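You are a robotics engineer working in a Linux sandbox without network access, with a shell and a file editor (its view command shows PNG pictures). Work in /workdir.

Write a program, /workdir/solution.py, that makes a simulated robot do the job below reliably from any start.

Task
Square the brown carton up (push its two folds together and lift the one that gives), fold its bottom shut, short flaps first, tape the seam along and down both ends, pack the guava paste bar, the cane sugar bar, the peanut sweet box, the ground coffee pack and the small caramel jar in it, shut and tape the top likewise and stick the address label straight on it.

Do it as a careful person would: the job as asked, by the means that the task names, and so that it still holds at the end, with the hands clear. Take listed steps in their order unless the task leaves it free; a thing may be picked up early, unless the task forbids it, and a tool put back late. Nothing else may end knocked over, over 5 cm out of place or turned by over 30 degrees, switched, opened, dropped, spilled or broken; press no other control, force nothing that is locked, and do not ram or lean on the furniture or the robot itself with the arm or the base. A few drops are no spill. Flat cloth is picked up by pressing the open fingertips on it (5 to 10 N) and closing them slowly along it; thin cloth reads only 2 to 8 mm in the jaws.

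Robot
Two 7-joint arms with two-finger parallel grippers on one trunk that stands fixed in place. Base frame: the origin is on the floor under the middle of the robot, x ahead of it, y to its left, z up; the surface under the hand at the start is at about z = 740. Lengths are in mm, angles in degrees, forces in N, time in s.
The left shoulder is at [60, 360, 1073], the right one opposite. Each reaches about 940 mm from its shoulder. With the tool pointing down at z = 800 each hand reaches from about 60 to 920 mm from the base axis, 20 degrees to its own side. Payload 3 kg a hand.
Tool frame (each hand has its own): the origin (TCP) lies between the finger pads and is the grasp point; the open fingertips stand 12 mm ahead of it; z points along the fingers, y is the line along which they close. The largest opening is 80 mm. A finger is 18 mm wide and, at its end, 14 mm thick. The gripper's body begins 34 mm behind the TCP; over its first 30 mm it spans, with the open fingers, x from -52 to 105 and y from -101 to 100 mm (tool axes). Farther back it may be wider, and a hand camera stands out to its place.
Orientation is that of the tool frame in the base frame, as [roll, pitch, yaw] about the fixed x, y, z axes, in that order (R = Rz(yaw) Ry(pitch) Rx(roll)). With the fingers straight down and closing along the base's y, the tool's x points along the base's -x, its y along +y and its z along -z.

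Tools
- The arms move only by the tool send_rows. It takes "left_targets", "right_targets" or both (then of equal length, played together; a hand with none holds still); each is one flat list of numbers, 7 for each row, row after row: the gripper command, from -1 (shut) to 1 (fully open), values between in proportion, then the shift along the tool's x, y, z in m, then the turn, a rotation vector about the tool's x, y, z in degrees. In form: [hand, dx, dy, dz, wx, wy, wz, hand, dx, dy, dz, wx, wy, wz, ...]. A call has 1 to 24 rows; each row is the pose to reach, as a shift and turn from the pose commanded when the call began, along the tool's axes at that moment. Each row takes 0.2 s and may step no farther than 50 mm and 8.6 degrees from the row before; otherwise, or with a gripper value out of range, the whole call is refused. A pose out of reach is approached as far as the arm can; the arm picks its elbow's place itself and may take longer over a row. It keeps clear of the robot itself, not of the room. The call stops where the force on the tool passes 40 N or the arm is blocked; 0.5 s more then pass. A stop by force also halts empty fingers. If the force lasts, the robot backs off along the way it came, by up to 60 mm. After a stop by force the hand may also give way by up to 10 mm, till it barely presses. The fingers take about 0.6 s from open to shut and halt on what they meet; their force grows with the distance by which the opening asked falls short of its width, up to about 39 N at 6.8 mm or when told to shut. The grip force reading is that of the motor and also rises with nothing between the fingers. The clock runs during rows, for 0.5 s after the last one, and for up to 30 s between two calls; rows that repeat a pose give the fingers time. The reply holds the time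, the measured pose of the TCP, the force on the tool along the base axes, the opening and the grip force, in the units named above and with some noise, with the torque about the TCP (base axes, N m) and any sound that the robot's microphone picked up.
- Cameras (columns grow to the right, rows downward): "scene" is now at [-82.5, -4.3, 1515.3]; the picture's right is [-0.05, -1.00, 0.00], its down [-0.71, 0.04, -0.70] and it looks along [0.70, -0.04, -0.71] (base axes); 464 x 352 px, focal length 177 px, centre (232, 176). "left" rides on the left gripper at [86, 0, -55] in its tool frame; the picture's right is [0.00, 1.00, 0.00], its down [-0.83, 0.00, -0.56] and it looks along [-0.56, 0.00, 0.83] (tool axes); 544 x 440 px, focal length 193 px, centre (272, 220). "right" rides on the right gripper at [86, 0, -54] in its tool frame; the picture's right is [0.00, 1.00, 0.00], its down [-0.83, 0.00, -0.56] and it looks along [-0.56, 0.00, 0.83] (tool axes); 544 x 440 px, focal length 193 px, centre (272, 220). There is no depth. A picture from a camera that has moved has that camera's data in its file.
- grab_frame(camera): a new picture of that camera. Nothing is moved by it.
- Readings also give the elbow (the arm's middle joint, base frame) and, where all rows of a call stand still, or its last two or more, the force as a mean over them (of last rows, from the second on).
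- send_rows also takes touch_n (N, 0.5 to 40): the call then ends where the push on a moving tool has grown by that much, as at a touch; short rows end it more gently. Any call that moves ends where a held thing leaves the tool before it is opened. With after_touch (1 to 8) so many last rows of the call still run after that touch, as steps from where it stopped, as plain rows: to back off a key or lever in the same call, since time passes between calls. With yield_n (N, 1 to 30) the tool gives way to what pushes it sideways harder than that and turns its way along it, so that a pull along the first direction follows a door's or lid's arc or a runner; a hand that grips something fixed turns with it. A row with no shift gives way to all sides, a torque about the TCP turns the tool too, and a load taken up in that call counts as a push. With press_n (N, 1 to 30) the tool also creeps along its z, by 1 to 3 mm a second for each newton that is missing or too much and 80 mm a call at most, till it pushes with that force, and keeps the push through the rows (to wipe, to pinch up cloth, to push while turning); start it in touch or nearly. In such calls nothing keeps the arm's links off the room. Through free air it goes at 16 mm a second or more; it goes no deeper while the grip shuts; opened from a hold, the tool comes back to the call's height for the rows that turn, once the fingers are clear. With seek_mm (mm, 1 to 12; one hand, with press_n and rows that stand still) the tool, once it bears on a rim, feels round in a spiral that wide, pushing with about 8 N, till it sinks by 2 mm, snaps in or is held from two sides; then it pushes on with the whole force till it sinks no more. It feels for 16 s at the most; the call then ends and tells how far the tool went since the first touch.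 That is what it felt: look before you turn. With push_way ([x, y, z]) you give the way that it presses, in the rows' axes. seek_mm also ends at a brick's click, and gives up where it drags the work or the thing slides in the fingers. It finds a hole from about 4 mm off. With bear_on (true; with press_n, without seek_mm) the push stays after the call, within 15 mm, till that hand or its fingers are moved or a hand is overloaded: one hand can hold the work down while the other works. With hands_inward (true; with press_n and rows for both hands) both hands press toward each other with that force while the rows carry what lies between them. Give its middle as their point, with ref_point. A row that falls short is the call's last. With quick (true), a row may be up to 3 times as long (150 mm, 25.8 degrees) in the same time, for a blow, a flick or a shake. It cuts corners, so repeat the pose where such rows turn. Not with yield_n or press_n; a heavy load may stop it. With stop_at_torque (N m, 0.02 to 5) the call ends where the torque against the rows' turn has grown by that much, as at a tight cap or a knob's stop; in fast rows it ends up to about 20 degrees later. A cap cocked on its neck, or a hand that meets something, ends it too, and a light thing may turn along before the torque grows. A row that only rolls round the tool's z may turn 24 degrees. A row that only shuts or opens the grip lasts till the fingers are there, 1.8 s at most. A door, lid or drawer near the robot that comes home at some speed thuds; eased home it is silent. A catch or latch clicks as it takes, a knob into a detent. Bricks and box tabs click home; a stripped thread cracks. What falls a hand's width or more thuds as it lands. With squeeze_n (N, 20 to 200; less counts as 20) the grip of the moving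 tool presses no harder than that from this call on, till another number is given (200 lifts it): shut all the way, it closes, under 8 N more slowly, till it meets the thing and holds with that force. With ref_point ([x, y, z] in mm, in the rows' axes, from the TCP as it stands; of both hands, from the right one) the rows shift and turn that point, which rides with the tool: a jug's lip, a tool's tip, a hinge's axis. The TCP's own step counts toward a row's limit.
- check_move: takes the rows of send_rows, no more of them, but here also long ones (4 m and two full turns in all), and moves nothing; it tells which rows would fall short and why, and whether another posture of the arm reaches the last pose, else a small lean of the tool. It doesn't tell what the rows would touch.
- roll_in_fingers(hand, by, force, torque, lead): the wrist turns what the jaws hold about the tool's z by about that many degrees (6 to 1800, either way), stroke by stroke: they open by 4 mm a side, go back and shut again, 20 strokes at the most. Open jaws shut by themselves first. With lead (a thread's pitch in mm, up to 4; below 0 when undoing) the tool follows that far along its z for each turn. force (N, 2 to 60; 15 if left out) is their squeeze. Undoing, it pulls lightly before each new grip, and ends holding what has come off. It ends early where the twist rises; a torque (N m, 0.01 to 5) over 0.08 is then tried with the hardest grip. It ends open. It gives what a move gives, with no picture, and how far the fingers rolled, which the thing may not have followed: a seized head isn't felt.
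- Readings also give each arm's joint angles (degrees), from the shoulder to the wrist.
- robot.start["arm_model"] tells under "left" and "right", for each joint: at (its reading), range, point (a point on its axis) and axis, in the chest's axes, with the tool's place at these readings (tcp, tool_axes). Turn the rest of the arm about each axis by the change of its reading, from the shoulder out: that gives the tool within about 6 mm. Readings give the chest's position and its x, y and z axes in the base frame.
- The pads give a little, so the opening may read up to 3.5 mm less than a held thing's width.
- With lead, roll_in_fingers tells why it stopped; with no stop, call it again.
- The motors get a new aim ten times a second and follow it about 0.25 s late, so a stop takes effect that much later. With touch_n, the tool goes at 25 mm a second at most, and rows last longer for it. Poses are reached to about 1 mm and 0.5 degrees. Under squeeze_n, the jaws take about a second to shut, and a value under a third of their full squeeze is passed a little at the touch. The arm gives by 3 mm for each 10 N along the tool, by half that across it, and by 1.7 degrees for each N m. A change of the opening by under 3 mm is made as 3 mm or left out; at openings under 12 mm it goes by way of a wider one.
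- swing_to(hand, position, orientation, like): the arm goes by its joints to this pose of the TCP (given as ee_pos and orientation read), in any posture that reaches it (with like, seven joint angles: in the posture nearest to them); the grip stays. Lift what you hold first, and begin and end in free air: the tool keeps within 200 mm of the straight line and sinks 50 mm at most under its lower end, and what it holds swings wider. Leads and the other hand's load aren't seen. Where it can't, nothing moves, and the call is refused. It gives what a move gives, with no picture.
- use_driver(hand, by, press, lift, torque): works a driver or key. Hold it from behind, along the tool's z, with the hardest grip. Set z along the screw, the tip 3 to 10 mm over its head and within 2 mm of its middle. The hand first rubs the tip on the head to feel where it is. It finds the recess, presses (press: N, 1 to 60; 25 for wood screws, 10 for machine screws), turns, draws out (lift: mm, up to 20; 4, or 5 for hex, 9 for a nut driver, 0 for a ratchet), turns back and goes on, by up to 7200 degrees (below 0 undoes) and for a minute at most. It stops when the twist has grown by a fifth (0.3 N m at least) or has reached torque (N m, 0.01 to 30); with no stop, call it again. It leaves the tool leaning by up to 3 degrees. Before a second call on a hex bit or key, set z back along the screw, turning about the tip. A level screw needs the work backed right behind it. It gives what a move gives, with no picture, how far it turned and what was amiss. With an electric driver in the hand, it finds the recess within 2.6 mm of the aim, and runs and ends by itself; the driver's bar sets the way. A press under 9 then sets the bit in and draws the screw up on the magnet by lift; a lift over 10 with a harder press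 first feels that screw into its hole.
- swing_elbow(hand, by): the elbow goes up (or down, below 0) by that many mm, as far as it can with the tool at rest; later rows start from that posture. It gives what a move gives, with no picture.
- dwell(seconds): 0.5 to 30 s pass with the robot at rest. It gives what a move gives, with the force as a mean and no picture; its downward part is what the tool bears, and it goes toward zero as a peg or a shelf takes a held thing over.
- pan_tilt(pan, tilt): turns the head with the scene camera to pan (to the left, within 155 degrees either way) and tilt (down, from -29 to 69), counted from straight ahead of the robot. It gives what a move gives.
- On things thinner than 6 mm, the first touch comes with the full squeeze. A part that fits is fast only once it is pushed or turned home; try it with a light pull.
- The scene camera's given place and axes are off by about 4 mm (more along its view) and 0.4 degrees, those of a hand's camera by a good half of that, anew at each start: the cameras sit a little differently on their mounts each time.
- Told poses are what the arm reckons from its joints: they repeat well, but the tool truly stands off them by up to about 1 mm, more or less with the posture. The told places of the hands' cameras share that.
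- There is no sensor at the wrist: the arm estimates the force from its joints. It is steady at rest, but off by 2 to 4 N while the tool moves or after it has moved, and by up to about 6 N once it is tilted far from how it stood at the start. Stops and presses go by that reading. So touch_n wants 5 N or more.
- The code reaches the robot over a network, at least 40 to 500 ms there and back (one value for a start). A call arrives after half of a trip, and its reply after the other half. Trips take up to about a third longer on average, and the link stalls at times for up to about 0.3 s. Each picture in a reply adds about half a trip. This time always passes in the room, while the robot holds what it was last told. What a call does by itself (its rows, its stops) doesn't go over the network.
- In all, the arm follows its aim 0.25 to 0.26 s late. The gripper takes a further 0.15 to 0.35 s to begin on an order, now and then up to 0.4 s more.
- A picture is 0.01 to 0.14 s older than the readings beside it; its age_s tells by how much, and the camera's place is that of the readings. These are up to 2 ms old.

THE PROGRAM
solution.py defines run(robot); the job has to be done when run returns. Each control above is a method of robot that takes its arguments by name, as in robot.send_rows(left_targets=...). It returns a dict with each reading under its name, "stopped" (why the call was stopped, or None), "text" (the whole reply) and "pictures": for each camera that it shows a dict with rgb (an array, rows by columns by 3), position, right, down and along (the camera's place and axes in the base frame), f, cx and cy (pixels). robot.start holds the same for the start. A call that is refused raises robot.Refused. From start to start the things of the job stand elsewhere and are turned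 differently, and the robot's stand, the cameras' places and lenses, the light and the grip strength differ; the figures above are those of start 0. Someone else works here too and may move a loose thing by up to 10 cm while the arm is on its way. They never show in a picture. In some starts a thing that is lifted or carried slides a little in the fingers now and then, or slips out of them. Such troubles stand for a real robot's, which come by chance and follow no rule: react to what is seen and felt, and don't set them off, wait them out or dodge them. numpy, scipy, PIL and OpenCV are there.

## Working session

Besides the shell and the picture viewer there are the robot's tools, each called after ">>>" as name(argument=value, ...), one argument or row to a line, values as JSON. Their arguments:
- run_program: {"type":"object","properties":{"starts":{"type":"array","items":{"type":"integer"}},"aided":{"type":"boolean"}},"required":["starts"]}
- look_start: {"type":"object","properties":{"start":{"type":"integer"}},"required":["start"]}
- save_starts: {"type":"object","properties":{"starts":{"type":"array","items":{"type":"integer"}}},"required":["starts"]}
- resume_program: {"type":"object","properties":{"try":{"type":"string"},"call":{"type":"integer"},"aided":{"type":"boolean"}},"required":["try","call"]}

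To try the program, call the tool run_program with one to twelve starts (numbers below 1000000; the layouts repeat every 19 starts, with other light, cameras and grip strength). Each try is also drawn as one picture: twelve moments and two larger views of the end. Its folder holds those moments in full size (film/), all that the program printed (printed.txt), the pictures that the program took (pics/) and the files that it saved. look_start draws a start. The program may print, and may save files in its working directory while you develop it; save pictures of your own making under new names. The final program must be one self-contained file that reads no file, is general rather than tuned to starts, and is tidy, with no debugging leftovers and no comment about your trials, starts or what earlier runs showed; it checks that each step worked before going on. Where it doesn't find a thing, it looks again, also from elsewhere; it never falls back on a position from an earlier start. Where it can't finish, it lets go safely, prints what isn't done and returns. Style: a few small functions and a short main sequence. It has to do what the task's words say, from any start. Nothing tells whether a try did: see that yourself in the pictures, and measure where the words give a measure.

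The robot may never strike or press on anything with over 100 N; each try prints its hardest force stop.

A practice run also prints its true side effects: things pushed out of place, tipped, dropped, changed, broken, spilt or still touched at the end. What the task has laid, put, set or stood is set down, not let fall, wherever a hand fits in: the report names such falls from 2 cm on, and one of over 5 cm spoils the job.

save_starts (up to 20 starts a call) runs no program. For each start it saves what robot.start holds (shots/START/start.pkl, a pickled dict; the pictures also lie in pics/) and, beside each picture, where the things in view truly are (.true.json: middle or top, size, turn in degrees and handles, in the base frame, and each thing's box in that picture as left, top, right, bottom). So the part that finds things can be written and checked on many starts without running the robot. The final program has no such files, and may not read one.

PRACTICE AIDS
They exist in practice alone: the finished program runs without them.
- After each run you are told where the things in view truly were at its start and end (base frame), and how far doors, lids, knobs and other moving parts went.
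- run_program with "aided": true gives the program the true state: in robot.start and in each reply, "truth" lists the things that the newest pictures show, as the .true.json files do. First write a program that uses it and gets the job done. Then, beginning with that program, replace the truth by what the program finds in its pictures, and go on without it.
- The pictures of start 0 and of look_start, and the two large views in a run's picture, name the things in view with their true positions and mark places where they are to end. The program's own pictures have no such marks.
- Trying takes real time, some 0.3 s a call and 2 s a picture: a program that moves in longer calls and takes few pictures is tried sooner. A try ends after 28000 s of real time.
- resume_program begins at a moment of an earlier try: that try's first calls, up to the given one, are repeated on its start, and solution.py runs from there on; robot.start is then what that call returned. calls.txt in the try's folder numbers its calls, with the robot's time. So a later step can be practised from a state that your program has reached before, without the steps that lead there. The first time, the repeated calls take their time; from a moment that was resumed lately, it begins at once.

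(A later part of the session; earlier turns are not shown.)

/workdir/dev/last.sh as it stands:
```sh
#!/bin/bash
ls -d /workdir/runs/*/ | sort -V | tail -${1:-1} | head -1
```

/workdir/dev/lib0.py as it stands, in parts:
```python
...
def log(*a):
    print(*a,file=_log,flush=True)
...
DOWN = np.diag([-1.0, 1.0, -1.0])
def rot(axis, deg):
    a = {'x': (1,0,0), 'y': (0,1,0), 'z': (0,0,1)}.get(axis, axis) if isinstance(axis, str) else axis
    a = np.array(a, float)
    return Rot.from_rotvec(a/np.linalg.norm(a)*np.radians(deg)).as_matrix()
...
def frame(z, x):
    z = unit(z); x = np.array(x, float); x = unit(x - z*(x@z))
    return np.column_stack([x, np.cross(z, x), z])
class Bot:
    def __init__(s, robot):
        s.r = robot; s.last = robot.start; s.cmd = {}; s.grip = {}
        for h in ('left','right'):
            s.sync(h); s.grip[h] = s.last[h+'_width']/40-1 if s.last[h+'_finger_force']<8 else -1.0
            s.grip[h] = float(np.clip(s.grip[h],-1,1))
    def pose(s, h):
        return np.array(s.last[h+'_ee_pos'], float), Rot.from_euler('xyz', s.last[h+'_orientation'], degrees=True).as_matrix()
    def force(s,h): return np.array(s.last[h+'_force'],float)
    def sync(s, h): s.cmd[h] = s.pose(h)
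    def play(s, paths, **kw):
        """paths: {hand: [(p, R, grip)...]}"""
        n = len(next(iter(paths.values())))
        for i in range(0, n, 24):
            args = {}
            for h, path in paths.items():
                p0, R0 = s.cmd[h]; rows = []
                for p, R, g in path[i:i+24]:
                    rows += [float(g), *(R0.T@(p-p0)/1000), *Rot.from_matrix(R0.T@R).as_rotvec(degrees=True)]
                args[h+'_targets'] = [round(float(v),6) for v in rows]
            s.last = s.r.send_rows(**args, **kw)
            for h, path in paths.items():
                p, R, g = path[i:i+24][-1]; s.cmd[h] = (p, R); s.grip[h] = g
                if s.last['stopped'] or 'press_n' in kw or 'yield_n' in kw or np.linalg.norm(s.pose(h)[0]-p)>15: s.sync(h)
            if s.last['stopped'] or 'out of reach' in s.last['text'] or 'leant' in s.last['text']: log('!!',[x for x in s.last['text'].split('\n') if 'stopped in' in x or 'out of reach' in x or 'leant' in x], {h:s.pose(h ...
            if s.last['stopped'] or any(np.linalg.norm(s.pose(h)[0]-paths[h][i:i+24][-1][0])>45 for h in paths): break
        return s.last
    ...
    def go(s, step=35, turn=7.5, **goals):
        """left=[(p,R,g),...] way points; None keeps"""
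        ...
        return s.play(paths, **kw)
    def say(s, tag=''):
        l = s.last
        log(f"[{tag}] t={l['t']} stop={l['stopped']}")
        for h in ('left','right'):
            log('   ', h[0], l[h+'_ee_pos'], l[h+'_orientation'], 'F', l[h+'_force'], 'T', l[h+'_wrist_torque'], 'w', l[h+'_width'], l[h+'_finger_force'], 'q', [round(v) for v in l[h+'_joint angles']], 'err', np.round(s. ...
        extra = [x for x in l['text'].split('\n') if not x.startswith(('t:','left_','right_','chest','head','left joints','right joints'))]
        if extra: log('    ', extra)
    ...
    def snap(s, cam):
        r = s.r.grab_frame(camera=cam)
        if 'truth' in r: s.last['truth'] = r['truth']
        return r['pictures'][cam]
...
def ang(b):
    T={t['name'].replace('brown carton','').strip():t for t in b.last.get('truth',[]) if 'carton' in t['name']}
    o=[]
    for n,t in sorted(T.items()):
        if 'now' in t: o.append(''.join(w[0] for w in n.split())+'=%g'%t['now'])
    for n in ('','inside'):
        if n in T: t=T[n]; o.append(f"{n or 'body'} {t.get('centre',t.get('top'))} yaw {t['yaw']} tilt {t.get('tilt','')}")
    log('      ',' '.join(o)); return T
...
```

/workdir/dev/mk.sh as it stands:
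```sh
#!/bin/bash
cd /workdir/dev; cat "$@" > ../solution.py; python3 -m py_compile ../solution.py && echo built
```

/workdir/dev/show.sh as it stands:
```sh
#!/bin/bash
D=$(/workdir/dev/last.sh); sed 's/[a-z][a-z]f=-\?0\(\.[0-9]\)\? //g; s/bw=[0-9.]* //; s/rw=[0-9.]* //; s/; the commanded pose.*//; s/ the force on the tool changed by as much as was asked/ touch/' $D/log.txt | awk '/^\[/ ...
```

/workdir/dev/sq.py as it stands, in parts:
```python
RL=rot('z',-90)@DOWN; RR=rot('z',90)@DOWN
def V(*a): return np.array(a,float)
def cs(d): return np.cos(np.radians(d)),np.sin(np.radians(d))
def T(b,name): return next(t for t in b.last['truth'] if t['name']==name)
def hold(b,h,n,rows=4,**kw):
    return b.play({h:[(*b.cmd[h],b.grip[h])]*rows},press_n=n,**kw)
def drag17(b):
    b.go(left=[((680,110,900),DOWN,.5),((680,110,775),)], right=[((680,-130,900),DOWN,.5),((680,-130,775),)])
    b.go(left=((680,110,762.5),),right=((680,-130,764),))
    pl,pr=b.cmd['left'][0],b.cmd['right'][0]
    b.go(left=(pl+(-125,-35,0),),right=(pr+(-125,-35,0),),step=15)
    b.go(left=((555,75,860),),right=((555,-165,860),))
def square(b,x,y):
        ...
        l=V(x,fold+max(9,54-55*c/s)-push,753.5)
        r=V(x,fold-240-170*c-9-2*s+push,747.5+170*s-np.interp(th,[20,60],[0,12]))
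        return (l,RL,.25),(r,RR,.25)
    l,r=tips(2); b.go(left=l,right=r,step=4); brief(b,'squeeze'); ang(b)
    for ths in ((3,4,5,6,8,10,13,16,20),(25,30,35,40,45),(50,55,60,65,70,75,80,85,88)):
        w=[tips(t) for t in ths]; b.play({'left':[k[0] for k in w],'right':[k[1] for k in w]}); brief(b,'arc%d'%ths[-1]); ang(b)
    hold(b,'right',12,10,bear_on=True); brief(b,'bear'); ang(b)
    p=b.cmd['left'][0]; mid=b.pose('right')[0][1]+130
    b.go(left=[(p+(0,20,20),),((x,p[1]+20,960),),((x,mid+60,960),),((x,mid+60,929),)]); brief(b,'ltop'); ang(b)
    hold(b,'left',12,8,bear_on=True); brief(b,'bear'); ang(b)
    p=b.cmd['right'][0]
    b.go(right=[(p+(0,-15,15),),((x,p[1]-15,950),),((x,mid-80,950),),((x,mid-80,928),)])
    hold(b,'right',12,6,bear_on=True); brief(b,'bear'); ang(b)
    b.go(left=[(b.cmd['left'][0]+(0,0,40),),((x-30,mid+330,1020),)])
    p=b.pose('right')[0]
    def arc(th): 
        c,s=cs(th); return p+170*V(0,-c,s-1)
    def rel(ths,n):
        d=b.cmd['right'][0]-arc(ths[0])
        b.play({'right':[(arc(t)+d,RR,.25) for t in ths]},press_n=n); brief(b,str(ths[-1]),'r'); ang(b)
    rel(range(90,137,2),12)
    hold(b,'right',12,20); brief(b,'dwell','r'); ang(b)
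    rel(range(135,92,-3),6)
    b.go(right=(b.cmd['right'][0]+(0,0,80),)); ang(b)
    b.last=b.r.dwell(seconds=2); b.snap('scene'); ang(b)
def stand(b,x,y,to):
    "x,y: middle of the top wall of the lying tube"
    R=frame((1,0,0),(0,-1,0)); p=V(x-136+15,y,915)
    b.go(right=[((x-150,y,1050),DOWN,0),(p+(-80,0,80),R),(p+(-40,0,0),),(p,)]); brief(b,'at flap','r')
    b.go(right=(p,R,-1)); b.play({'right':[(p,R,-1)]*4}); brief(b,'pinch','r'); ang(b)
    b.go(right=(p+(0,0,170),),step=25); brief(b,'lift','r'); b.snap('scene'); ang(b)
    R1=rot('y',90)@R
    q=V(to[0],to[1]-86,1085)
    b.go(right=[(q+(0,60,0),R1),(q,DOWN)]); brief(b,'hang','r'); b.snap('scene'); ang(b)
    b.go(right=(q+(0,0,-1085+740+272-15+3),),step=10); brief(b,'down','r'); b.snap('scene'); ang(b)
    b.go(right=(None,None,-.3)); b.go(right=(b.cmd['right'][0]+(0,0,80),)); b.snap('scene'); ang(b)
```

```bash
cd /workdir/dev; ./show.sh 260
```

```text
[at 30] 90.5 F[1.5 0.3 4. ] [732.5   0.6 997.6] | lbf=3.5 lw=86.3 body [593.0, 55.0, 876.0] yaw -177.0 tilt 90 inside [598.0, -32.0, 921.0] yaw -177.0 tilt 
[at 60] 92.4 F[ 0.1  2.6 29.8] [719.   -0.3 984.7] | lbf=5 lw=86.4 body [577.0, 54.0, 876.0] yaw -176.0 tilt 90 inside [584.0, -32.0, 921.0] yaw -176.0 tilt 
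!! ['stopped in row 2 (right hand): the force on the tool passed its limit at 55 N (the readings are from after the stop)
[at 100] 93.5 F[0.6 3.5 4.6] [718.7  -0.1 984.5] | lbf=6.1 lw=86.3 body [571.0, 54.0, 877.0] yaw -176.0 tilt 90 inside [578.0, -32.0, 921.0] yaw -176.0 tilt 
[released] 96.6 F[0.2 2.  0.2] [ 718.4   -7.5 1092.1] | fbf=-1.5 ftf=1.3 lbf=48.2 lw=88.6 body [573.0, 60.0, 876.0] yaw -178.0 tilt 90 inside [577.0, -26.0, 921.0] yaw -178.0 tilt 
[at 30] 102.1 F[-1.3 -0.1  7. ] [471.4  -0.5 998.1] | fbf=-1.5 ftf=1.3 lbf=48.1 rbf=4.3 body [615.0, 57.0, 876.0] yaw -180.0 tilt 90 inside [616.0, -30.0, 921.0] yaw -180.0 tilt 
[at 60] 104.1 F[-0.7 -0.2 17.3] [487.3  -0.4 974.4] | fbf=-1.5 ftf=2.6 lbf=48.1 rbf=31.4 body [613.0, 58.0, 887.0] yaw -180.0 tilt 90 inside [608.0, -28.0, 931.0] yaw -180.0 tilt 
[at 100] 106.5 F[-2.6 -0.5 16.4] [499.6   0.8 935.9] | bbf=-1.5 fbf=-1.5 ftf=3.2 lbf=48.1 rbf=99 body [612.0, 55.0, 887.0] yaw 178.0 tilt 90 inside [604.0, -31.0, 931.0] yaw 178.0 tilt 
[released] 109.4 F[-1.2  3.  -0.5] [ 482.7   -8.8 1090.9] | bbf=-1.5 fbf=-1.4 lbf=47.9 lw=87.8 rbf=50.5 body [631.0, 53.0, 876.0] yaw 178.0 tilt 90 inside [628.0, -33.0, 921.0] yaw 178.0 tilt 
[long 15] 118.7 F[-0.2 25.2  1.3] [634.4  65.1 994.5] F[  0.1 -22.6   2.9] [ 622.  -133.3  992.5] | bbf=3.5 fbf=3.5 ftf=1.1 lbf=47.9 lw=89.9 rbf=50.5 body [626.0, 53.0, 876.0] yaw 180.0 tilt 90 inside [625.0, -34.0, 921.0] yaw 180.0 tilt 
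!! ['stopped in row 5 (right hand): the force on the tool passed its limit at 43 N (the readings are from after the stop)
[long 30] 120.3 F[1.1 4.9 0.9] [638.2  65.6 994.5] F[ 0.4 -1.8  0.3] [ 624.9 -133.6  992.4] | bbf=3.4 fbf=3.4 ftf=1.1 lbf=48 lw=89.9 rbf=50.5 body [626.0, 53.0, 876.0] yaw 180.0 tilt 90 inside [625.0, -34.0, 921.0] yaw 180.0 tilt 
[rel] 122.8 F[ 0.   0.8 -0.9] [ 618.9 -135.5 1092.1] | bbf=1.1 fbf=1.1 ftf=1 lbf=48 lw=89.8 rbf=50.5 body [625.0, 53.0, 876.0] yaw -180.0 tilt 90 inside [625.0, -34.0, 921.0] yaw -180.0 tilt 
```

```bash
cd /workdir/dev
python - <<'E'
s=open('sq.py').read()
s=s.replace("""    rel(range(135,92,-3),6)
    b.go(right=(b.cmd['right'][0]+(0,0,80),)); ang(b)""","""    p=b.pose('right')[0]
    b.go(right=[(p+(0,-30,45),),(p+(0,-30,120),)],step=10); ang(b)""")
s=s.replace("hold(b,'right',12,20)","hold(b,'right',12,24); hold(b,'right',12,24)")
s=s.replace("-1085+740+272-15+3","-1085+740+272-15+5")
open('sq.py','w').write(s)
E
cat > fl.py <<'E'
X,Y,Z=np.eye(3)
def rep(b,tag,hs=('left','right')):
    log(f'[{tag}]',b.last['t'],*[f'{h[0]}:F{b.force(h)} {b.pose(h)[0]}' for h in hs]); ang(b)
def lean(out,deg,cam=1):
    "tool down, leaning toward out by deg, camera toward cam*out"
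    c,s=cs(deg); return frame(-c*Z-s*out,cam*out)
def onflap(H,out,phi,R,side=1,r=66,g=.25):
    c,s=cs(phi); d=c*Z-s*out; n=side*(c*out+s*Z)
    return (H+r*d+(2+9*abs(n@R[:,0]))*n-12*R[:,2],R,g)
def up(w,dz): return (w[0]+(0,0,dz),)+w[1:]
def splay(b,C):
    P=lambda sg,t: onflap(C+sg*86.5*Y,sg*Y,t,lean(sg*Y,0),-1)
    both=lambda ts,dz=0: dict(left=[up(P(1,t),dz) for t in ts],right=[up(P(-1,t),dz) for t in ts])
    b.go(**both([12],70)); b.go(**both([12]+list(range(8,-101,-6)))); rep(b,'splay')
    b.go(**both([-80,-60,-40])); b.go(**both([-40],90)); b.snap('scene'); rep(b,'rel')
def shorts(b,C,top=125):
    def P(sg,t): return onflap(C+sg*122*X-4*Z-sg*25*Y,sg*X,t,lean(sg*X,-10 if sg>0 else 15),r=np.interp(t,[0,90],[68,58]))
    both=lambda ts,dz=0: dict(left=[up(P(-1,t),dz) for t in ts],right=[up(P(1,t),dz) for t in ts])
    w=both([-10],60)
    b.go(left=((C[0]-100,C[1]+200,C[2]+160),w['left'][0][1]),right=((C[0]+30,C[1]-200,C[2]+160),rot('z',-90)@DOWN))
    b.go(right=((C[0]+60,C[1]-150,C[2]+150),w['right'][0][1]))
    b.go(**w); b.go(**both(range(-10,61,5))); rep(b,'short60')
    b.go(**both(list(range(65,top+1,5))+[top]*8)); rep(b,'short')
    b.go(**both(range(top,40,-10))); b.go(**both([45],90)); b.snap('scene'); rep(b,'rel')
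def longs(b,C):
    Rr=lean(-Y,35); Rl=lean(Y,35); Rh=lean(Y,28,-1)
    b.go(right=((C[0],C[1]-260,C[2]+170),RL)); b.go(right=((C[0],C[1]-260,C[2]+150),DOWN)); b.go(right=((C[0],C[1]-260,C[2]+100),Rr,.25))
    h=C+(0,32,13)
    b.go(left=[(h+(0,0,90),Rh,1),(h+(0,0,3),)]); rep(b,'hold')
    hold(b,'left',10,6,bear_on=True,push_way=list(Rh.T@-Z)); rep(b,'hold')
    P=lambda sg,t,dx=0: onflap(C+sg*86.5*Y+dx*X,sg*Y,t,lean(sg*Y,35))
    w=P(-1,-85)
    b.go(right=[(w[0]+(0,-50,20),),w]+[P(-1,t) for t in range(-80,31,6)]); rep(b,'r30')
    b.go(right=[P(-1,t) for t in range(36,91,6)]); rep(b,'r90')
    b.go(left=[(h+(0,30,70),),(h+(0,150,140),),(C+(0,260,130),DOWN),(C+(0,260,100),Rl,.25)]); rep(b,'left off')
    w=P(1,-85)
    b.go(left=[(w[0]+(0,50,20),),w]+[P(1,t) for t in range(-80,31,6)]); rep(b,'l30')
    b.go(left=[P(1,t) for t in list(range(36,91,6))+[90]*10]); rep(b,'l90')
    b.go(left=[P(1,t) for t in range(80,10,-10)]+[(C+(0,150,150),)],right=[P(-1,t) for t in range(80,10,-10)]+[(C+(0,-150,150),)]); b.snap('scene'); rep(b,'rel')
    b.go(right=(C+(0,-300,170),DOWN))
    b.go(left=[(C+(-70,0,130),DOWN,1),(C+(-70,0,17),)],step=15); hold(b,'left',12,6,bear_on=True); rep(b,'shut'); b.snap('scene')
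def centre(b):
    a=V(*T(b,'brown carton back wall')['centre']); c=V(*T(b,'brown carton inside')['top'])
    return V((a[0]+c[0])/2,c[1],a[2]+51)
E
cat > e7.py <<'E'
def run(robot):
    b = Bot(robot)
    drag17(b)
    square(b,586,-45)
    c=T(b,'brown carton back wall')['centre']
    stand(b,c[0],c[1],(636,-25))
    C=centre(b); log(C); splay(b,C)
    C=centre(b); log(C); shorts(b,C)
    C=centre(b); log(C); longs(b,C)
E
./mk.sh lib0.py sq.py fl.py e7.py
```

```text
built
```

>>> run_program(
  starts=[17],
  aided=true,
)

```text
start 17: the program crashed; ended at 147 s after 57 calls; force stops 2, the hardest at 42 N; side effects: none; picture: runs/023_start17/film.png
truly, at the start (base frame, mm): guava paste bar middle [888.0, 256.0, 756.0], turned 135.0 degrees; brown carton inside top [665.0, 75.0, 828.0], turned -90.0 degrees; cane sugar bar middle [648.0, 271.0, 754.0], turned -12.0 degrees; peanut sweet box middle [821.0, 438.0, 757.0], turned -116.0 degrees; ground coffee pack middle [712.0, 410.0, 759.0], turned -14.0 degrees; small caramel jar middle [658.0, 490.0, 770.0], turned -168.0 degrees; address label middle [695.0, -485.0, 815.0], turned -90.0 degrees; brown carton back wall middle [710.0, -95.0, 752.0], turned to 178.0 degrees (shut 90.0, open 0.0); brown carton back bottom flap middle [616.0, -95.0, 752.0], turned to 0.0 degrees (shut 90.0, open 0.0); brown carton back top flap middle [804.0, -95.0, 752.0], turned to 0.0 degrees (shut 90.0, open 0.0); brown carton left bottom flap middle [620.0, 110.0, 749.0], turned to 0.0 degrees (shut 90.0, open 0.0); red tape gun middle [724.0, -316.0, 769.0], turned 2.0 degrees; brown carton front bottom flap middle [616.0, 75.0, 742.0], turned to 0.0 degrees (shut 90.0, open 0.0); brown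 carton left wall middle [710.0, 110.0, 749.0], turned to 2.0 degrees (shut 90.0, open 0.0); brown carton front top flap middle [804.0, 75.0, 742.0], turned to 0.0 degrees (shut 90.0, open 0.0)
truly, at the end (base frame, mm): guava paste bar middle [888.0, 256.0, 756.0], turned 135.0 degrees; brown carton inside top [541.0, 25.0, 828.0], turned -89.0 degrees; cane sugar bar middle [648.0, 271.0, 754.0], turned -12.0 degrees; peanut sweet box middle [821.0, 438.0, 757.0], turned -116.0 degrees; ground coffee pack middle [712.0, 410.0, 759.0], turned -14.0 degrees; small caramel jar middle [658.0, 490.0, 770.0], turned -168.0 degrees; address label middle [695.0, -485.0, 815.0], turned -90.0 degrees; brown carton left wall middle [585.0, 62.0, 749.0], turned to 2.0 degrees (shut 90.0, open 0.0); brown carton front bottom flap middle [492.0, 24.0, 742.0], turned to 0.2 degrees (shut 90.0, open 0.0); brown carton left bottom flap middle [495.0, 59.0, 749.0], turned to 0.0 degrees (shut 90.0, open 0.0); brown carton front top flap middle [680.0, 29.0, 742.0], turned to 0.1 degrees (shut 90.0, open 0.0); brown carton left top flap middle [675.0, 64.0, 749.0], turned to 0.0 degrees (shut 90.0, open 0.0); brown carton back wall middle [590.0, -143.0, 752.0], turned to 178.0 degrees (shut 90.0, open 0.0); brown carton back bottom flap middle [496.0, -146.0, 752.0], turned to 0.0 degrees (shut 90.0, open 0.0); brown carton back top flap middle [683.0, -141.0, 752.0], turned to -0.6 degrees (shut 90.0, open 0.0); red tape gun middle [724.0, -316.0, 769.0], turned 2.0 degrees
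truly, parts that move: brown carton back wall turns from 90 (shut) to 0 (open) degrees: 178 at the start, 91.5 to 178 on the way, 178 at the end; brown carton back bottom flap turns from 90 (shut) to 0 (open) degrees: 0 at the start, 0 to 0 on the way, 0 at the end; brown carton back top flap turns from 90 (shut) to 0 (open) degrees: 0 at the start, -0.7 to 0 on the way, -0.6 at the end; brown carton left bottom flap turns from 90 (shut) to 0 (open) degrees: 0 at the start, 0 to 0 on the way, 0 at the end; brown carton front bottom flap turns from 90 (shut) to 0 (open) degrees: 0 at the start, 0 to 0.2 on the way, 0.2 at the end; brown carton left wall turns from 90 (shut) to 0 (open) degrees: 2 at the start, 2 to 88.5 on the way, 2 at the end; brown carton front top flap turns from 90 (shut) to 0 (open) degrees: 0 at the start, 0 to 0.1 on the way, 0.1 at the end; brown carton left top flap turns from 90 (shut) to 0 (open) degrees: 0 at the start, 0 to 0 on the way, 0 at the end
Traceback (most recent call last):
  File "solution.py", line 203, in run
    C=centre(b); log(C); longs(b,C)
                         ~~~~~^^^^^
  File "solution.py", line 187, in longs
    b.go(left=[(w[0]+(0,50,20),),w]+[P(1,t) for t in range(-80,31,6)]); rep(b,'l30')
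    ~~~~^^^^^^^^^^^^^^^^^^^^^^^^^^^^^^^^^^^^^^^^^^^^^^^^^^^^^^^^^^^^^^
  File "solution.py", line 61, in go
    return s.play(paths, **kw)
           ~~~~~~^^^^^^^^^^^^^
  File "solution.py", line 37, in play
    s.last = s.r.send_rows(**args, **kw)
             ~~~~~~~~~~~~~^^^^^^^^^^^^^^
Refused: row 1 steps farther than a row can; nothing moved
```

```bash
cd /workdir/dev; ./show.sh 300 | tail -n +7 | sed 's/body \[[^]]*\] yaw [^ ]* tilt [^ ]* //g; s/stops so far: //'
```

```text
[bear] t=30.2 l:[586.4  33.1 929.3] F[-2.3  0.8 12.4] w50.0 r:[ 586.9 -156.3  907.7] F[ 1.2 -0.6 12.2] w50.0 | lw=88.3 inside [541.0, -19.0, 828.0] yaw -90.0 tilt 
!! ['stopped in row 5 (right hand): the force on the tool passed its limit at 40 N (the readings are from after the stop)
[bear] t=34.1 l:[586.8  32.9 929.3] F[0.7 0.3 0.7] w50.0 r:[ 584.6 -105.3  900.8] F[0.4 1.6 0.4] w50.0 1, the hardest at 40 N | lw=31.4 inside [541.0, -7.0, 828.0] yaw -90.0 tilt 
[136] t=43.2 r:[587.1  16.2 764.2] F[-1.1 -4.2 20.5] w50.2 1, the hardest at 40 N | lw=2 inside [542.0, 26.0, 828.0] yaw -89.0 tilt 
[dwell] t=54.3 r:[586.7  16.6 764.4] F[ 2.   0.  11.3] w50.0 1, the hardest at 40 N | lw=2 inside [542.0, 27.0, 828.0] yaw -89.0 tilt  | lw=2 inside [541.0, 25.0, 828.0] yaw -89.0 tilt  | lw=2 inside [541.0, 25.0, 828.0] yaw -89.0 tilt 
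[at flap] t=70.3 r:[ 467.2 -143.3  909.6] F[-0.9 -0.2 -0.1] w40.0 1, the hardest at 40 N
[pinch] t=73.4 r:[ 467.1 -143.2  909.7] F[-0.8  0.  -0.1] w0.0 1, the hardest at 40 N | lw=2 inside [541.0, 25.0, 828.0] yaw -89.0 tilt 
[lift] t=75.6 r:[ 467.2 -142.7 1080.4] F[-1.4  0.2 -1.2] w0.0 1, the hardest at 40 N | lw=2 inside [541.0, 25.0, 828.0] yaw -89.0 tilt 
[hang] t=81.5 r:[ 634.3 -109.9 1079.8] F[0.  3.4 0.2] w0.0 1, the hardest at 40 N | lw=2 inside [541.0, 25.0, 828.0] yaw -89.0 tilt 
[down] t=84.5 r:[ 634.  -110.9  996.2] F[0.  0.9 1. ] w0.0 1, the hardest at 40 N | lw=2 inside [541.0, 25.0, 828.0] yaw -89.0 tilt  | lw=2 inside [541.0, 25.0, 828.0] yaw -89.0 tilt 
[565.5  25.  803. ]
[splay] 97.7 l:F[1.1 1.9 1.4] [565.5 175.7 807.1] r:F[-0.6  1.3  0.3] [ 563.1 -126.8  801.5] | lw=2 inside [541.0, 25.0, 828.0] yaw -89.0 tilt 
[rel] 100.4 l:F[0.  1.4 0.4] [565.8 146.6 960.8] r:F[ 0.6  3.5 -1.3] [563.5 -96.3 956. ] | lw=2 inside [541.0, 25.0, 828.0] yaw -89.0 tilt 
[565.5  25.  803. ]
!! ['right hand out of reach, approached as far as the arm can: row 8 (row 8: joint 7 at its end (1 is at the shoulder); short by 2.0 mm and 4.0 degrees)'] {'right': array([ 611.1, -146.4,  951.5])}
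!! ['right hand out of reach, approached as far as the arm can: row 1 (row 1: joint 7 at its end (1 is at the shoulder); short by 28.0 mm and 6.0 degrees)'] {'left': array([458. , 195.5, 959.2]), 'right': array([ 611.2, -144.6,  951.5])}
!! ['right hand out of reach, approached as far as the arm can: row 1 (row 1: joint 7 at its end (1 is at the shoulder); short by 32.0 mm and 6.0 degrees)'] {'left': array([450.4, 170.4, 946. ]), 'right': array([ 610.9, -144.7,  951.6])}
[short60] 113.2 l:F[-0.2  2.1  1. ] [450.4 170.4 946. ] r:F[ 1.3  1.3 -0.1] [ 610.9 -144.7  951.6] | lw=2 inside [541.0, 25.0, 828.0] yaw -89.0 tilt 
!! ['right hand out of reach, approached as far as the arm can: row 1 (row 1: joint 7 at its end (1 is at the shoulder); short by 30.0 mm and 6.0 degrees)'] {'left': array([457.6, 150.2, 926.9]), 'right': array([ 611.1, -145. ,  951.4])}
[short] 114.4 l:F[-0.7  2.2  2.4] [457.6 150.2 926.9] r:F[ 0.3  1.7 -0.6] [ 611.1 -145.   951.4] | lw=2 inside [541.0, 25.0, 828.0] yaw -89.0 tilt 
!! ['right hand out of reach, approached as far as the arm can: row 1 (row 1: joint 7 at its end (1 is at the shoulder); short by 32.0 mm and 5.0 degrees)'] {'left': array([462.6, 135.9, 907.3]), 'right': array([ 610.8, -144.7,  951.6])}
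!! ['right hand out of reach, approached as far as the arm can: row 1 (row 1: joint 7 at its end (1 is at the shoulder); short by 25.0 mm and 6.0 degrees)'] {'left': array([466.1, 121.7, 914.5]), 'right': array([ 611.1, -144.9,  951.4])}
[rel] 116.3 l:F[-1.   2.2  0.3] [466.1 121.7 914.5] r:F[ 0.2  1.5 -0.5] [ 611.1 -144.9  951.4] | lw=2 inside [541.0, 25.0, 828.0] yaw -89.0 tilt 
[565.5  25.  803. ]
[hold] 130.4 l:F[0.7 1.  1.2] [565.5  56.9 818.2] r:F[0.3 1.3 0.5] [ 566.  -234.1  902.6] | lw=2 inside [541.0, 25.0, 828.0] yaw -89.0 tilt 
[hold] 132.4 l:F[0.8 1.  2.6] [565.7  56.5 805.5] r:F[0.2 1.3 0.5] [ 565.9 -234.   902.6] | lw=2 inside [541.0, 25.0, 828.0] yaw -89.0 tilt 
[r30] 137.9 l:F[ 1.2 -0.3  1.4] [565.4  56.4 791.1] r:F[-0.2  1.8 -0.6] [565.8 -41.9 874.2] | lw=2 inside [541.0, 25.0, 828.0] yaw -89.0 tilt 
!! ['right hand out of reach, approached as far as the arm can: row 8 (row 8: the arm would meet the other arm; short by 8.0 mm and 0.0 degrees)'] {'right': array([567.2,  -8.2, 842.2])}
[r90] 140.3 l:F[ 2.7  4.2 -5.9] [565.7  59.1 787.4] r:F[-1.4 -2.3  7.3] [567.2  -8.2 842.2] | lw=2 inside [541.0, 25.0, 828.0] yaw -89.0 tilt 
!! ['stopped in row 3 (left hand): the force on the tool passed its limit at 42 N (the readings are from after the stop) (hand on the other arm)
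[left off] 141.6 l:F[2.8 2.  0.6] [562.6  75.5 809.9] r:F[ 1.7 -2.   6.1] [571.   -8.7 855.5] | lw=2 inside [541.0, 25.0, 828.0] yaw -89.0 tilt 
!! ['left hand out of reach, approached as far as the arm can: row 16 (row 16: joint 7 at its end (1 is at the shoulder); short by 2.0 mm and 8.0 degrees)'] {'left': array([564.9, 213.4, 822.6])}
```

```bash
cd /workdir/dev
python - <<'E'
s=open('sq.py').read()
s=s.replace("((x,mid+60,929),)","((x,mid+60,935),)").replace("((x,mid-80,928),)","((x,mid-80,935),)").replace("hold(b,'right',12,6,bear_on=True)","hold(b,'right',12,8,bear_on=True)")
open('sq.py','w').write(s)
s=open('fl.py').read()
s=s.replace("    b.go(left=((C[0]-100,C[1]+200","    b.go(right=((C[0],C[1]-200,C[2]+160),DOWN))\n    b.go(left=((C[0]-100,C[1]+200")
open('fl.py','w').write(s)
s=open('lib0.py').read()
s=s.replace("            if s.last['stopped'] or any(","            if STRICT and ('out of reach' in s.last['text'] or (s.last['stopped'] and 'touch_n' not in kw)): raise Halt()\n            if s.last['stopped'] or any(")
s=s.replace("class Bot:","STRICT=True\nclass Halt(Exception): pass\nclass Bot:")
open('lib0.py','w').write(s)
E
cat > tail.py <<'E'
def run(robot):
    b=Bot(robot)
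    try: main(b)
    except Halt: b.say('HALT'); b.snap('scene'); ang(b); b.snap('left'); b.snap('right')
E
sed -i 's/^def run(robot):/def main(b):/; /b = Bot(robot)/d' e7.py
cat > sh.sh <<'E'
#!/bin/bash
cd /workdir/dev; ./show.sh 900 | tail -n +${1:-1} | sed 's/body \[[^]]*\] yaw [^ ]* tilt [^ ]* //g; s/stops so far: [0-9]*, the hardest at [0-9]* N//; s/ tilt  */ /g; s/inside/in/g; s/(the readings are from after the stop)//; s/out of reach, approached as far as the arm can/OOR/;s/  */ /g' | cut -c1-${2:-260}
E
chmod +x sh.sh; ./mk.sh lib0.py sq.py fl.py e7.py tail.py
```

```text
built
```

>>> run_program(
  starts=[17],
  aided=true,
)

```text
start 17: the program ran to its end; ended at 111 s after 45 calls; force stops 0; side effects: none; picture: runs/024_start17/film.png
truly, at the start (base frame, mm): guava paste bar middle [888.0, 256.0, 756.0], turned 135.0 degrees; brown carton inside top [665.0, 75.0, 828.0], turned -90.0 degrees; cane sugar bar middle [648.0, 271.0, 754.0], turned -12.0 degrees; peanut sweet box middle [821.0, 438.0, 757.0], turned -116.0 degrees; ground coffee pack middle [712.0, 410.0, 759.0], turned -14.0 degrees; small caramel jar middle [658.0, 490.0, 770.0], turned -168.0 degrees; address label middle [695.0, -485.0, 815.0], turned -90.0 degrees; brown carton back wall middle [710.0, -95.0, 752.0], turned to 178.0 degrees (shut 90.0, open 0.0); brown carton back bottom flap middle [616.0, -95.0, 752.0], turned to 0.0 degrees (shut 90.0, open 0.0); brown carton back top flap middle [804.0, -95.0, 752.0], turned to 0.0 degrees (shut 90.0, open 0.0); brown carton left bottom flap middle [620.0, 110.0, 749.0], turned to 0.0 degrees (shut 90.0, open 0.0); red tape gun middle [724.0, -316.0, 769.0], turned 2.0 degrees; brown carton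 front bottom flap middle [616.0, 75.0, 742.0], turned to 0.0 degrees (shut 90.0, open 0.0); brown carton left wall middle [710.0, 110.0, 749.0], turned to 2.0 degrees (shut 90.0, open 0.0); brown carton front top flap middle [804.0, 75.0, 742.0], turned to 0.0 degrees (shut 90.0, open 0.0)
truly, at the end (base frame, mm): brown carton middle [648.0, 62.0, 876.0], turned 180.0 degrees; guava paste bar middle [888.0, 256.0, 756.0], turned 135.0 degrees; brown carton inside top [647.0, -25.0, 921.0], turned 180.0 degrees; cane sugar bar middle [648.0, 271.0, 754.0], turned -12.0 degrees; peanut sweet box middle [821.0, 438.0, 757.0], turned -116.0 degrees; ground coffee pack middle [712.0, 410.0, 759.0], turned -14.0 degrees; small caramel jar middle [658.0, 490.0, 770.0], turned -168.0 degrees; address label middle [695.0, -485.0, 815.0], turned -90.0 degrees; brown carton back bottom flap middle [633.0, -145.0, 954.0], turned to -51.5 degrees (shut 90.0, open 0.0); brown carton front bottom flap middle [648.0, 96.0, 954.0], turned to -51.9 degrees (shut 90.0, open 0.0); brown carton left bottom flap middle [762.0, -26.0, 966.0], turned to -0.0 degrees (shut 90.0, open 0.0); brown carton back wall middle [633.0, -111.0, 876.0], turned to 94.5 degrees (shut 90.0, open 0.0); brown carton right bottom flap middle [519.0, -23.0, 966.0], turned to 0.1 degrees (shut 90.0, open 0.0); brown carton left wall middle [762.0, -26.0, 876.0], turned to 85.5 degrees (shut 90.0, open 0.0); brown carton right wall middle [519.0, -24.0, 876.0], turned to 85.5 degrees (shut 90.0, open 0.0); brown carton back top flap middle [633.0, -111.0, 783.0], turned to 0.3 degrees (shut 90.0, open 0.0)
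truly, parts that move: brown carton back wall turns from 90 (shut) to 0 (open) degrees: 178 at the start, 45 to 178 on the way, 94.5 at the end; brown carton back bottom flap turns from 90 (shut) to 0 (open) degrees: 0 at the start, -102.3 to 2.2 on the way, -51.5 at the end; brown carton back top flap turns from 90 (shut) to 0 (open) degrees: 0 at the start, 0 to 0.4 on the way, 0.3 at the end; brown carton left bottom flap turns from 90 (shut) to 0 (open) degrees: 0 at the start, 0 to 0 on the way, -0 at the end; brown carton front bottom flap turns from 90 (shut) to 0 (open) degrees: 0 at the start, -103.1 to 0.4 on the way, -51.9 at the end; brown carton left wall turns from 90 (shut) to 0 (open) degrees: 2 at the start, 2 to 135 on the way, 85.5 at the end; brown carton front top flap turns from 90 (shut) to 0 (open) degrees: 0 at the start, 0 to 0.4 on the way, 0.2 at the end; brown carton left top flap turns from 90 (shut) to 0 (open) degrees: 0 at the start, 0 to 0 on the way, -0 at the end
```

```bash
cd /workdir/dev; ./sh.sh 8
```

```text
[bear] t=33.7 l:[585.7 32.3 929.3] F[-0.7 0.3 12.4] w50.0 r:[ 585.9 -105.4 929.5] F[-3.4 -0.4 12.6] w50.5 | lw=87.7 in [542.0, -18.0, 828.0] yaw -90.0 
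[136] t=42.0 r:[585.9 15.3 879.5] F[ 0.6 -1.5 7.3] w50.2 | lw=135 in [543.0, -24.0, 828.0] yaw -90.0 
[dwell] t=53.1 r:[586.3 16. 879.6] F[ 1.1 0.3 10.9] w50.2 | lw=135 in [544.0, -24.0, 828.0] yaw -90.0 | lw=93.4 in [543.0, -26.0, 828.0] yaw -90.0 | lw=93.4 in [543.0, -26.0, 828.0] yaw -90.0 
[at flap] t=68.2 r:[465.1 -15.2 909.9] F[-1.6 0.5 -1.4] w40.0
[pinch] t=71.2 r:[465. -14.8 912.2] F[-1.7 0.1 2.6] w3.5 | bbf=2.1 lw=93.5 in [543.0, -26.0, 828.0] yaw -90.0 
[lift] t=73.6 r:[ 465.5 -15.5 1079.9] F[-0.1 -0.8 -1.4] w3.2 | bbf=1.7 lw=89.7 in [539.0, -15.0, 992.0] yaw -90.0 
[hang] t=79.7 r:[ 635.7 -111.2 1079.2] F[ 0.8 2. -1. ] w3.2 | bbf=-3 lw=85.2 in [649.0, -26.0, 996.0] yaw 180.0 
[down] t=82.7 r:[ 635.3 -110.8 999.2] F[-1.5 1.3 6.5] w3.2 | lw=85.1 in [648.0, -24.0, 921.0] yaw 180.0 | lw=85.1 in [648.0, -24.0, 921.0] yaw 180.0 
[641. -24. 927.]
[splay] 96.1 l:F[ 0.8 -1.4 7.5] [641.2 127. 928.1] r:F[-0.2 3.4 6.3] [ 639.9 -175.1 929.1] | bbf=-102.3 fbf=-103.1 lw=85.5 in [647.0, -25.0, 921.0] yaw 180.0 
[rel] 98.8 l:F[1.1 1.4 0.6] [ 641.4 98.1 1078.9] r:F[ 1.5 1. -0.2] [ 639.9 -146.5 1079.5] | bbf=-51.5 fbf=-51.9 lw=85.5 in [647.0, -25.0, 921.0] yaw 180.0 
[640. -25. 927.]
!! ['right hand OOR: row 9 (row 9: joint 7 at its end (1 is at the shoulder); short by 6.0 mm and 10.0 degrees)'] {'right': array([ 686.5, -196. , 1075. ])}
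[HALT] t=109.6 stop=None
 l [540.1, 175.6, 1081.8] [-179.9, 14.9, -180.0] F [-0.6, 1.5, 0.9] T [-0.1, -0.16, 0.08] w 50.0 0.1 q [-46, -30, 64, 134, 30, 49, 0] err [ 0.1 0.6 -5.2]
 r [686.5, -196.0, 1075.0] [178.2, -6.0, 37.1] F [-0.3, 2.7, 0.0] T [0.12, 0.06, 0.1] w 50.2 0.0 q [72, 85, -111, 96, 87, 106, 119] err [0. 0. 0.]
 ['right hand OOR: row 9 (row 9: joint 7 at its end (1 is at the shoulder); short by 6.0 mm and 10.0 degrees)'] | bbf=-51.5 fbf=-51.9 lw=85.5 in [647.0, -25.0, 921.0] yaw 180.0 
```

```bash
cd /workdir/dev
python - <<'E'
s=open('lib0.py').read()
s=s.replace("""                if s.last['stopped'] or 'press_n' in kw or 'yield_n' in kw or np.linalg.norm(s.pose(h)[0]-p)>15: s.sync(h)
""","""                moved=np.linalg.norm(p-start[h])
                if 'press_n' in kw and not s.last['stopped']:
                    q,Q=s.pose(h); w=Q@np.array(kw.get('push_way',(0,0,1.)))
                    s.cmd[h]=(q+w*max(0,-s.force(h)@w)/2.7,R)
                elif s.last['stopped'] or np.linalg.norm(s.pose(h)[0]-p)>15: s.sync(h)
                elif moved>60 and np.linalg.norm(s.force(h))<5: s.sync(h)
""").replace("            args = {}\n","            args = {}; start={h:s.cmd[h][0] for h in paths}\n")
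s=s.replace("    def say(","""    def swing(s,h,p,R,like):
        s.last=s.r.swing_to(hand=h,position=[float(v) for v in p],orientation=[float(v) for v in Rot.from_matrix(R).as_euler('xyz',degrees=True)],like=[float(v) for v in like]); s.sync(h)
    def home(s,h):
        s.swing(h,(480,330 if h=='left' else -330,1100),DOWN,[0,-15,0,135,0,60,0])
    def say(""")
open('lib0.py','w').write(s)
s=open('fl.py').read()
s=s.replace("""    b.go(right=((C[0],C[1]-200,C[2]+160),DOWN))
""","").replace("C[2]+160),rot('z',-90)@DOWN))","C[2]+160),RR))").replace("""b.go(right=((C[0],C[1]-260,C[2]+170),RL)); b.go(right=((C[0],C[1]-260,C[2]+150),DOWN)); ""","")
s=s.replace("b.go(right=((C[0],C[1]-260,C[2]+100),Rr,.25))","b.go(right=[((C[0]+40,C[1]-200,C[2]+170),),((C[0],C[1]-260,C[2]+100),Rr,.25)])")
s=s.replace("""    log(f'[{tag}]',b.last['t'],*[f'{h[0]}:F{b.force(h)} {b.pose(h)[0]}' for h in hs]); ang(b)""","""    log(f'[{tag}]',b.last['t'],*[f'{h[0]}:F{np.round(b.force(h)).astype(int)} {np.round(b.pose(h)[0]).astype(int)}' for h in hs]); ang(b)
def qs(b): log('[q]',*[np.round(b.last[h+'_joint angles']).astype(int) for h in ('left','right')])""")
open('fl.py','w').write(s)
E
cat > e8.py <<'E'
def main(b):
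    qs(b); b.home('right'); b.home('left'); qs(b); b.snap('scene')
    C=centre(b); log(C); shorts(b,C); qs(b)
    C=centre(b); log(C); longs(b,C); qs(b)
E
./mk.sh lib0.py sq.py fl.py e8.py tail.py; tail -12 ../runs/024_start17/calls.txt | tr '\n' ';'
```

```text
built
34 86.6 s grab_frame;35 91.1 s send_rows;36 96.1 s send_rows;37 97.4 s send_rows;38 98.8 s send_rows;39 99.1 s grab_frame;40 102.4 s send_rows;41 105.8 s send_rows;42 109.6 s send_rows;43 109.8 s grab_frame;44 110.2 s grab_frame;45 110.6 s grab_frame;
```

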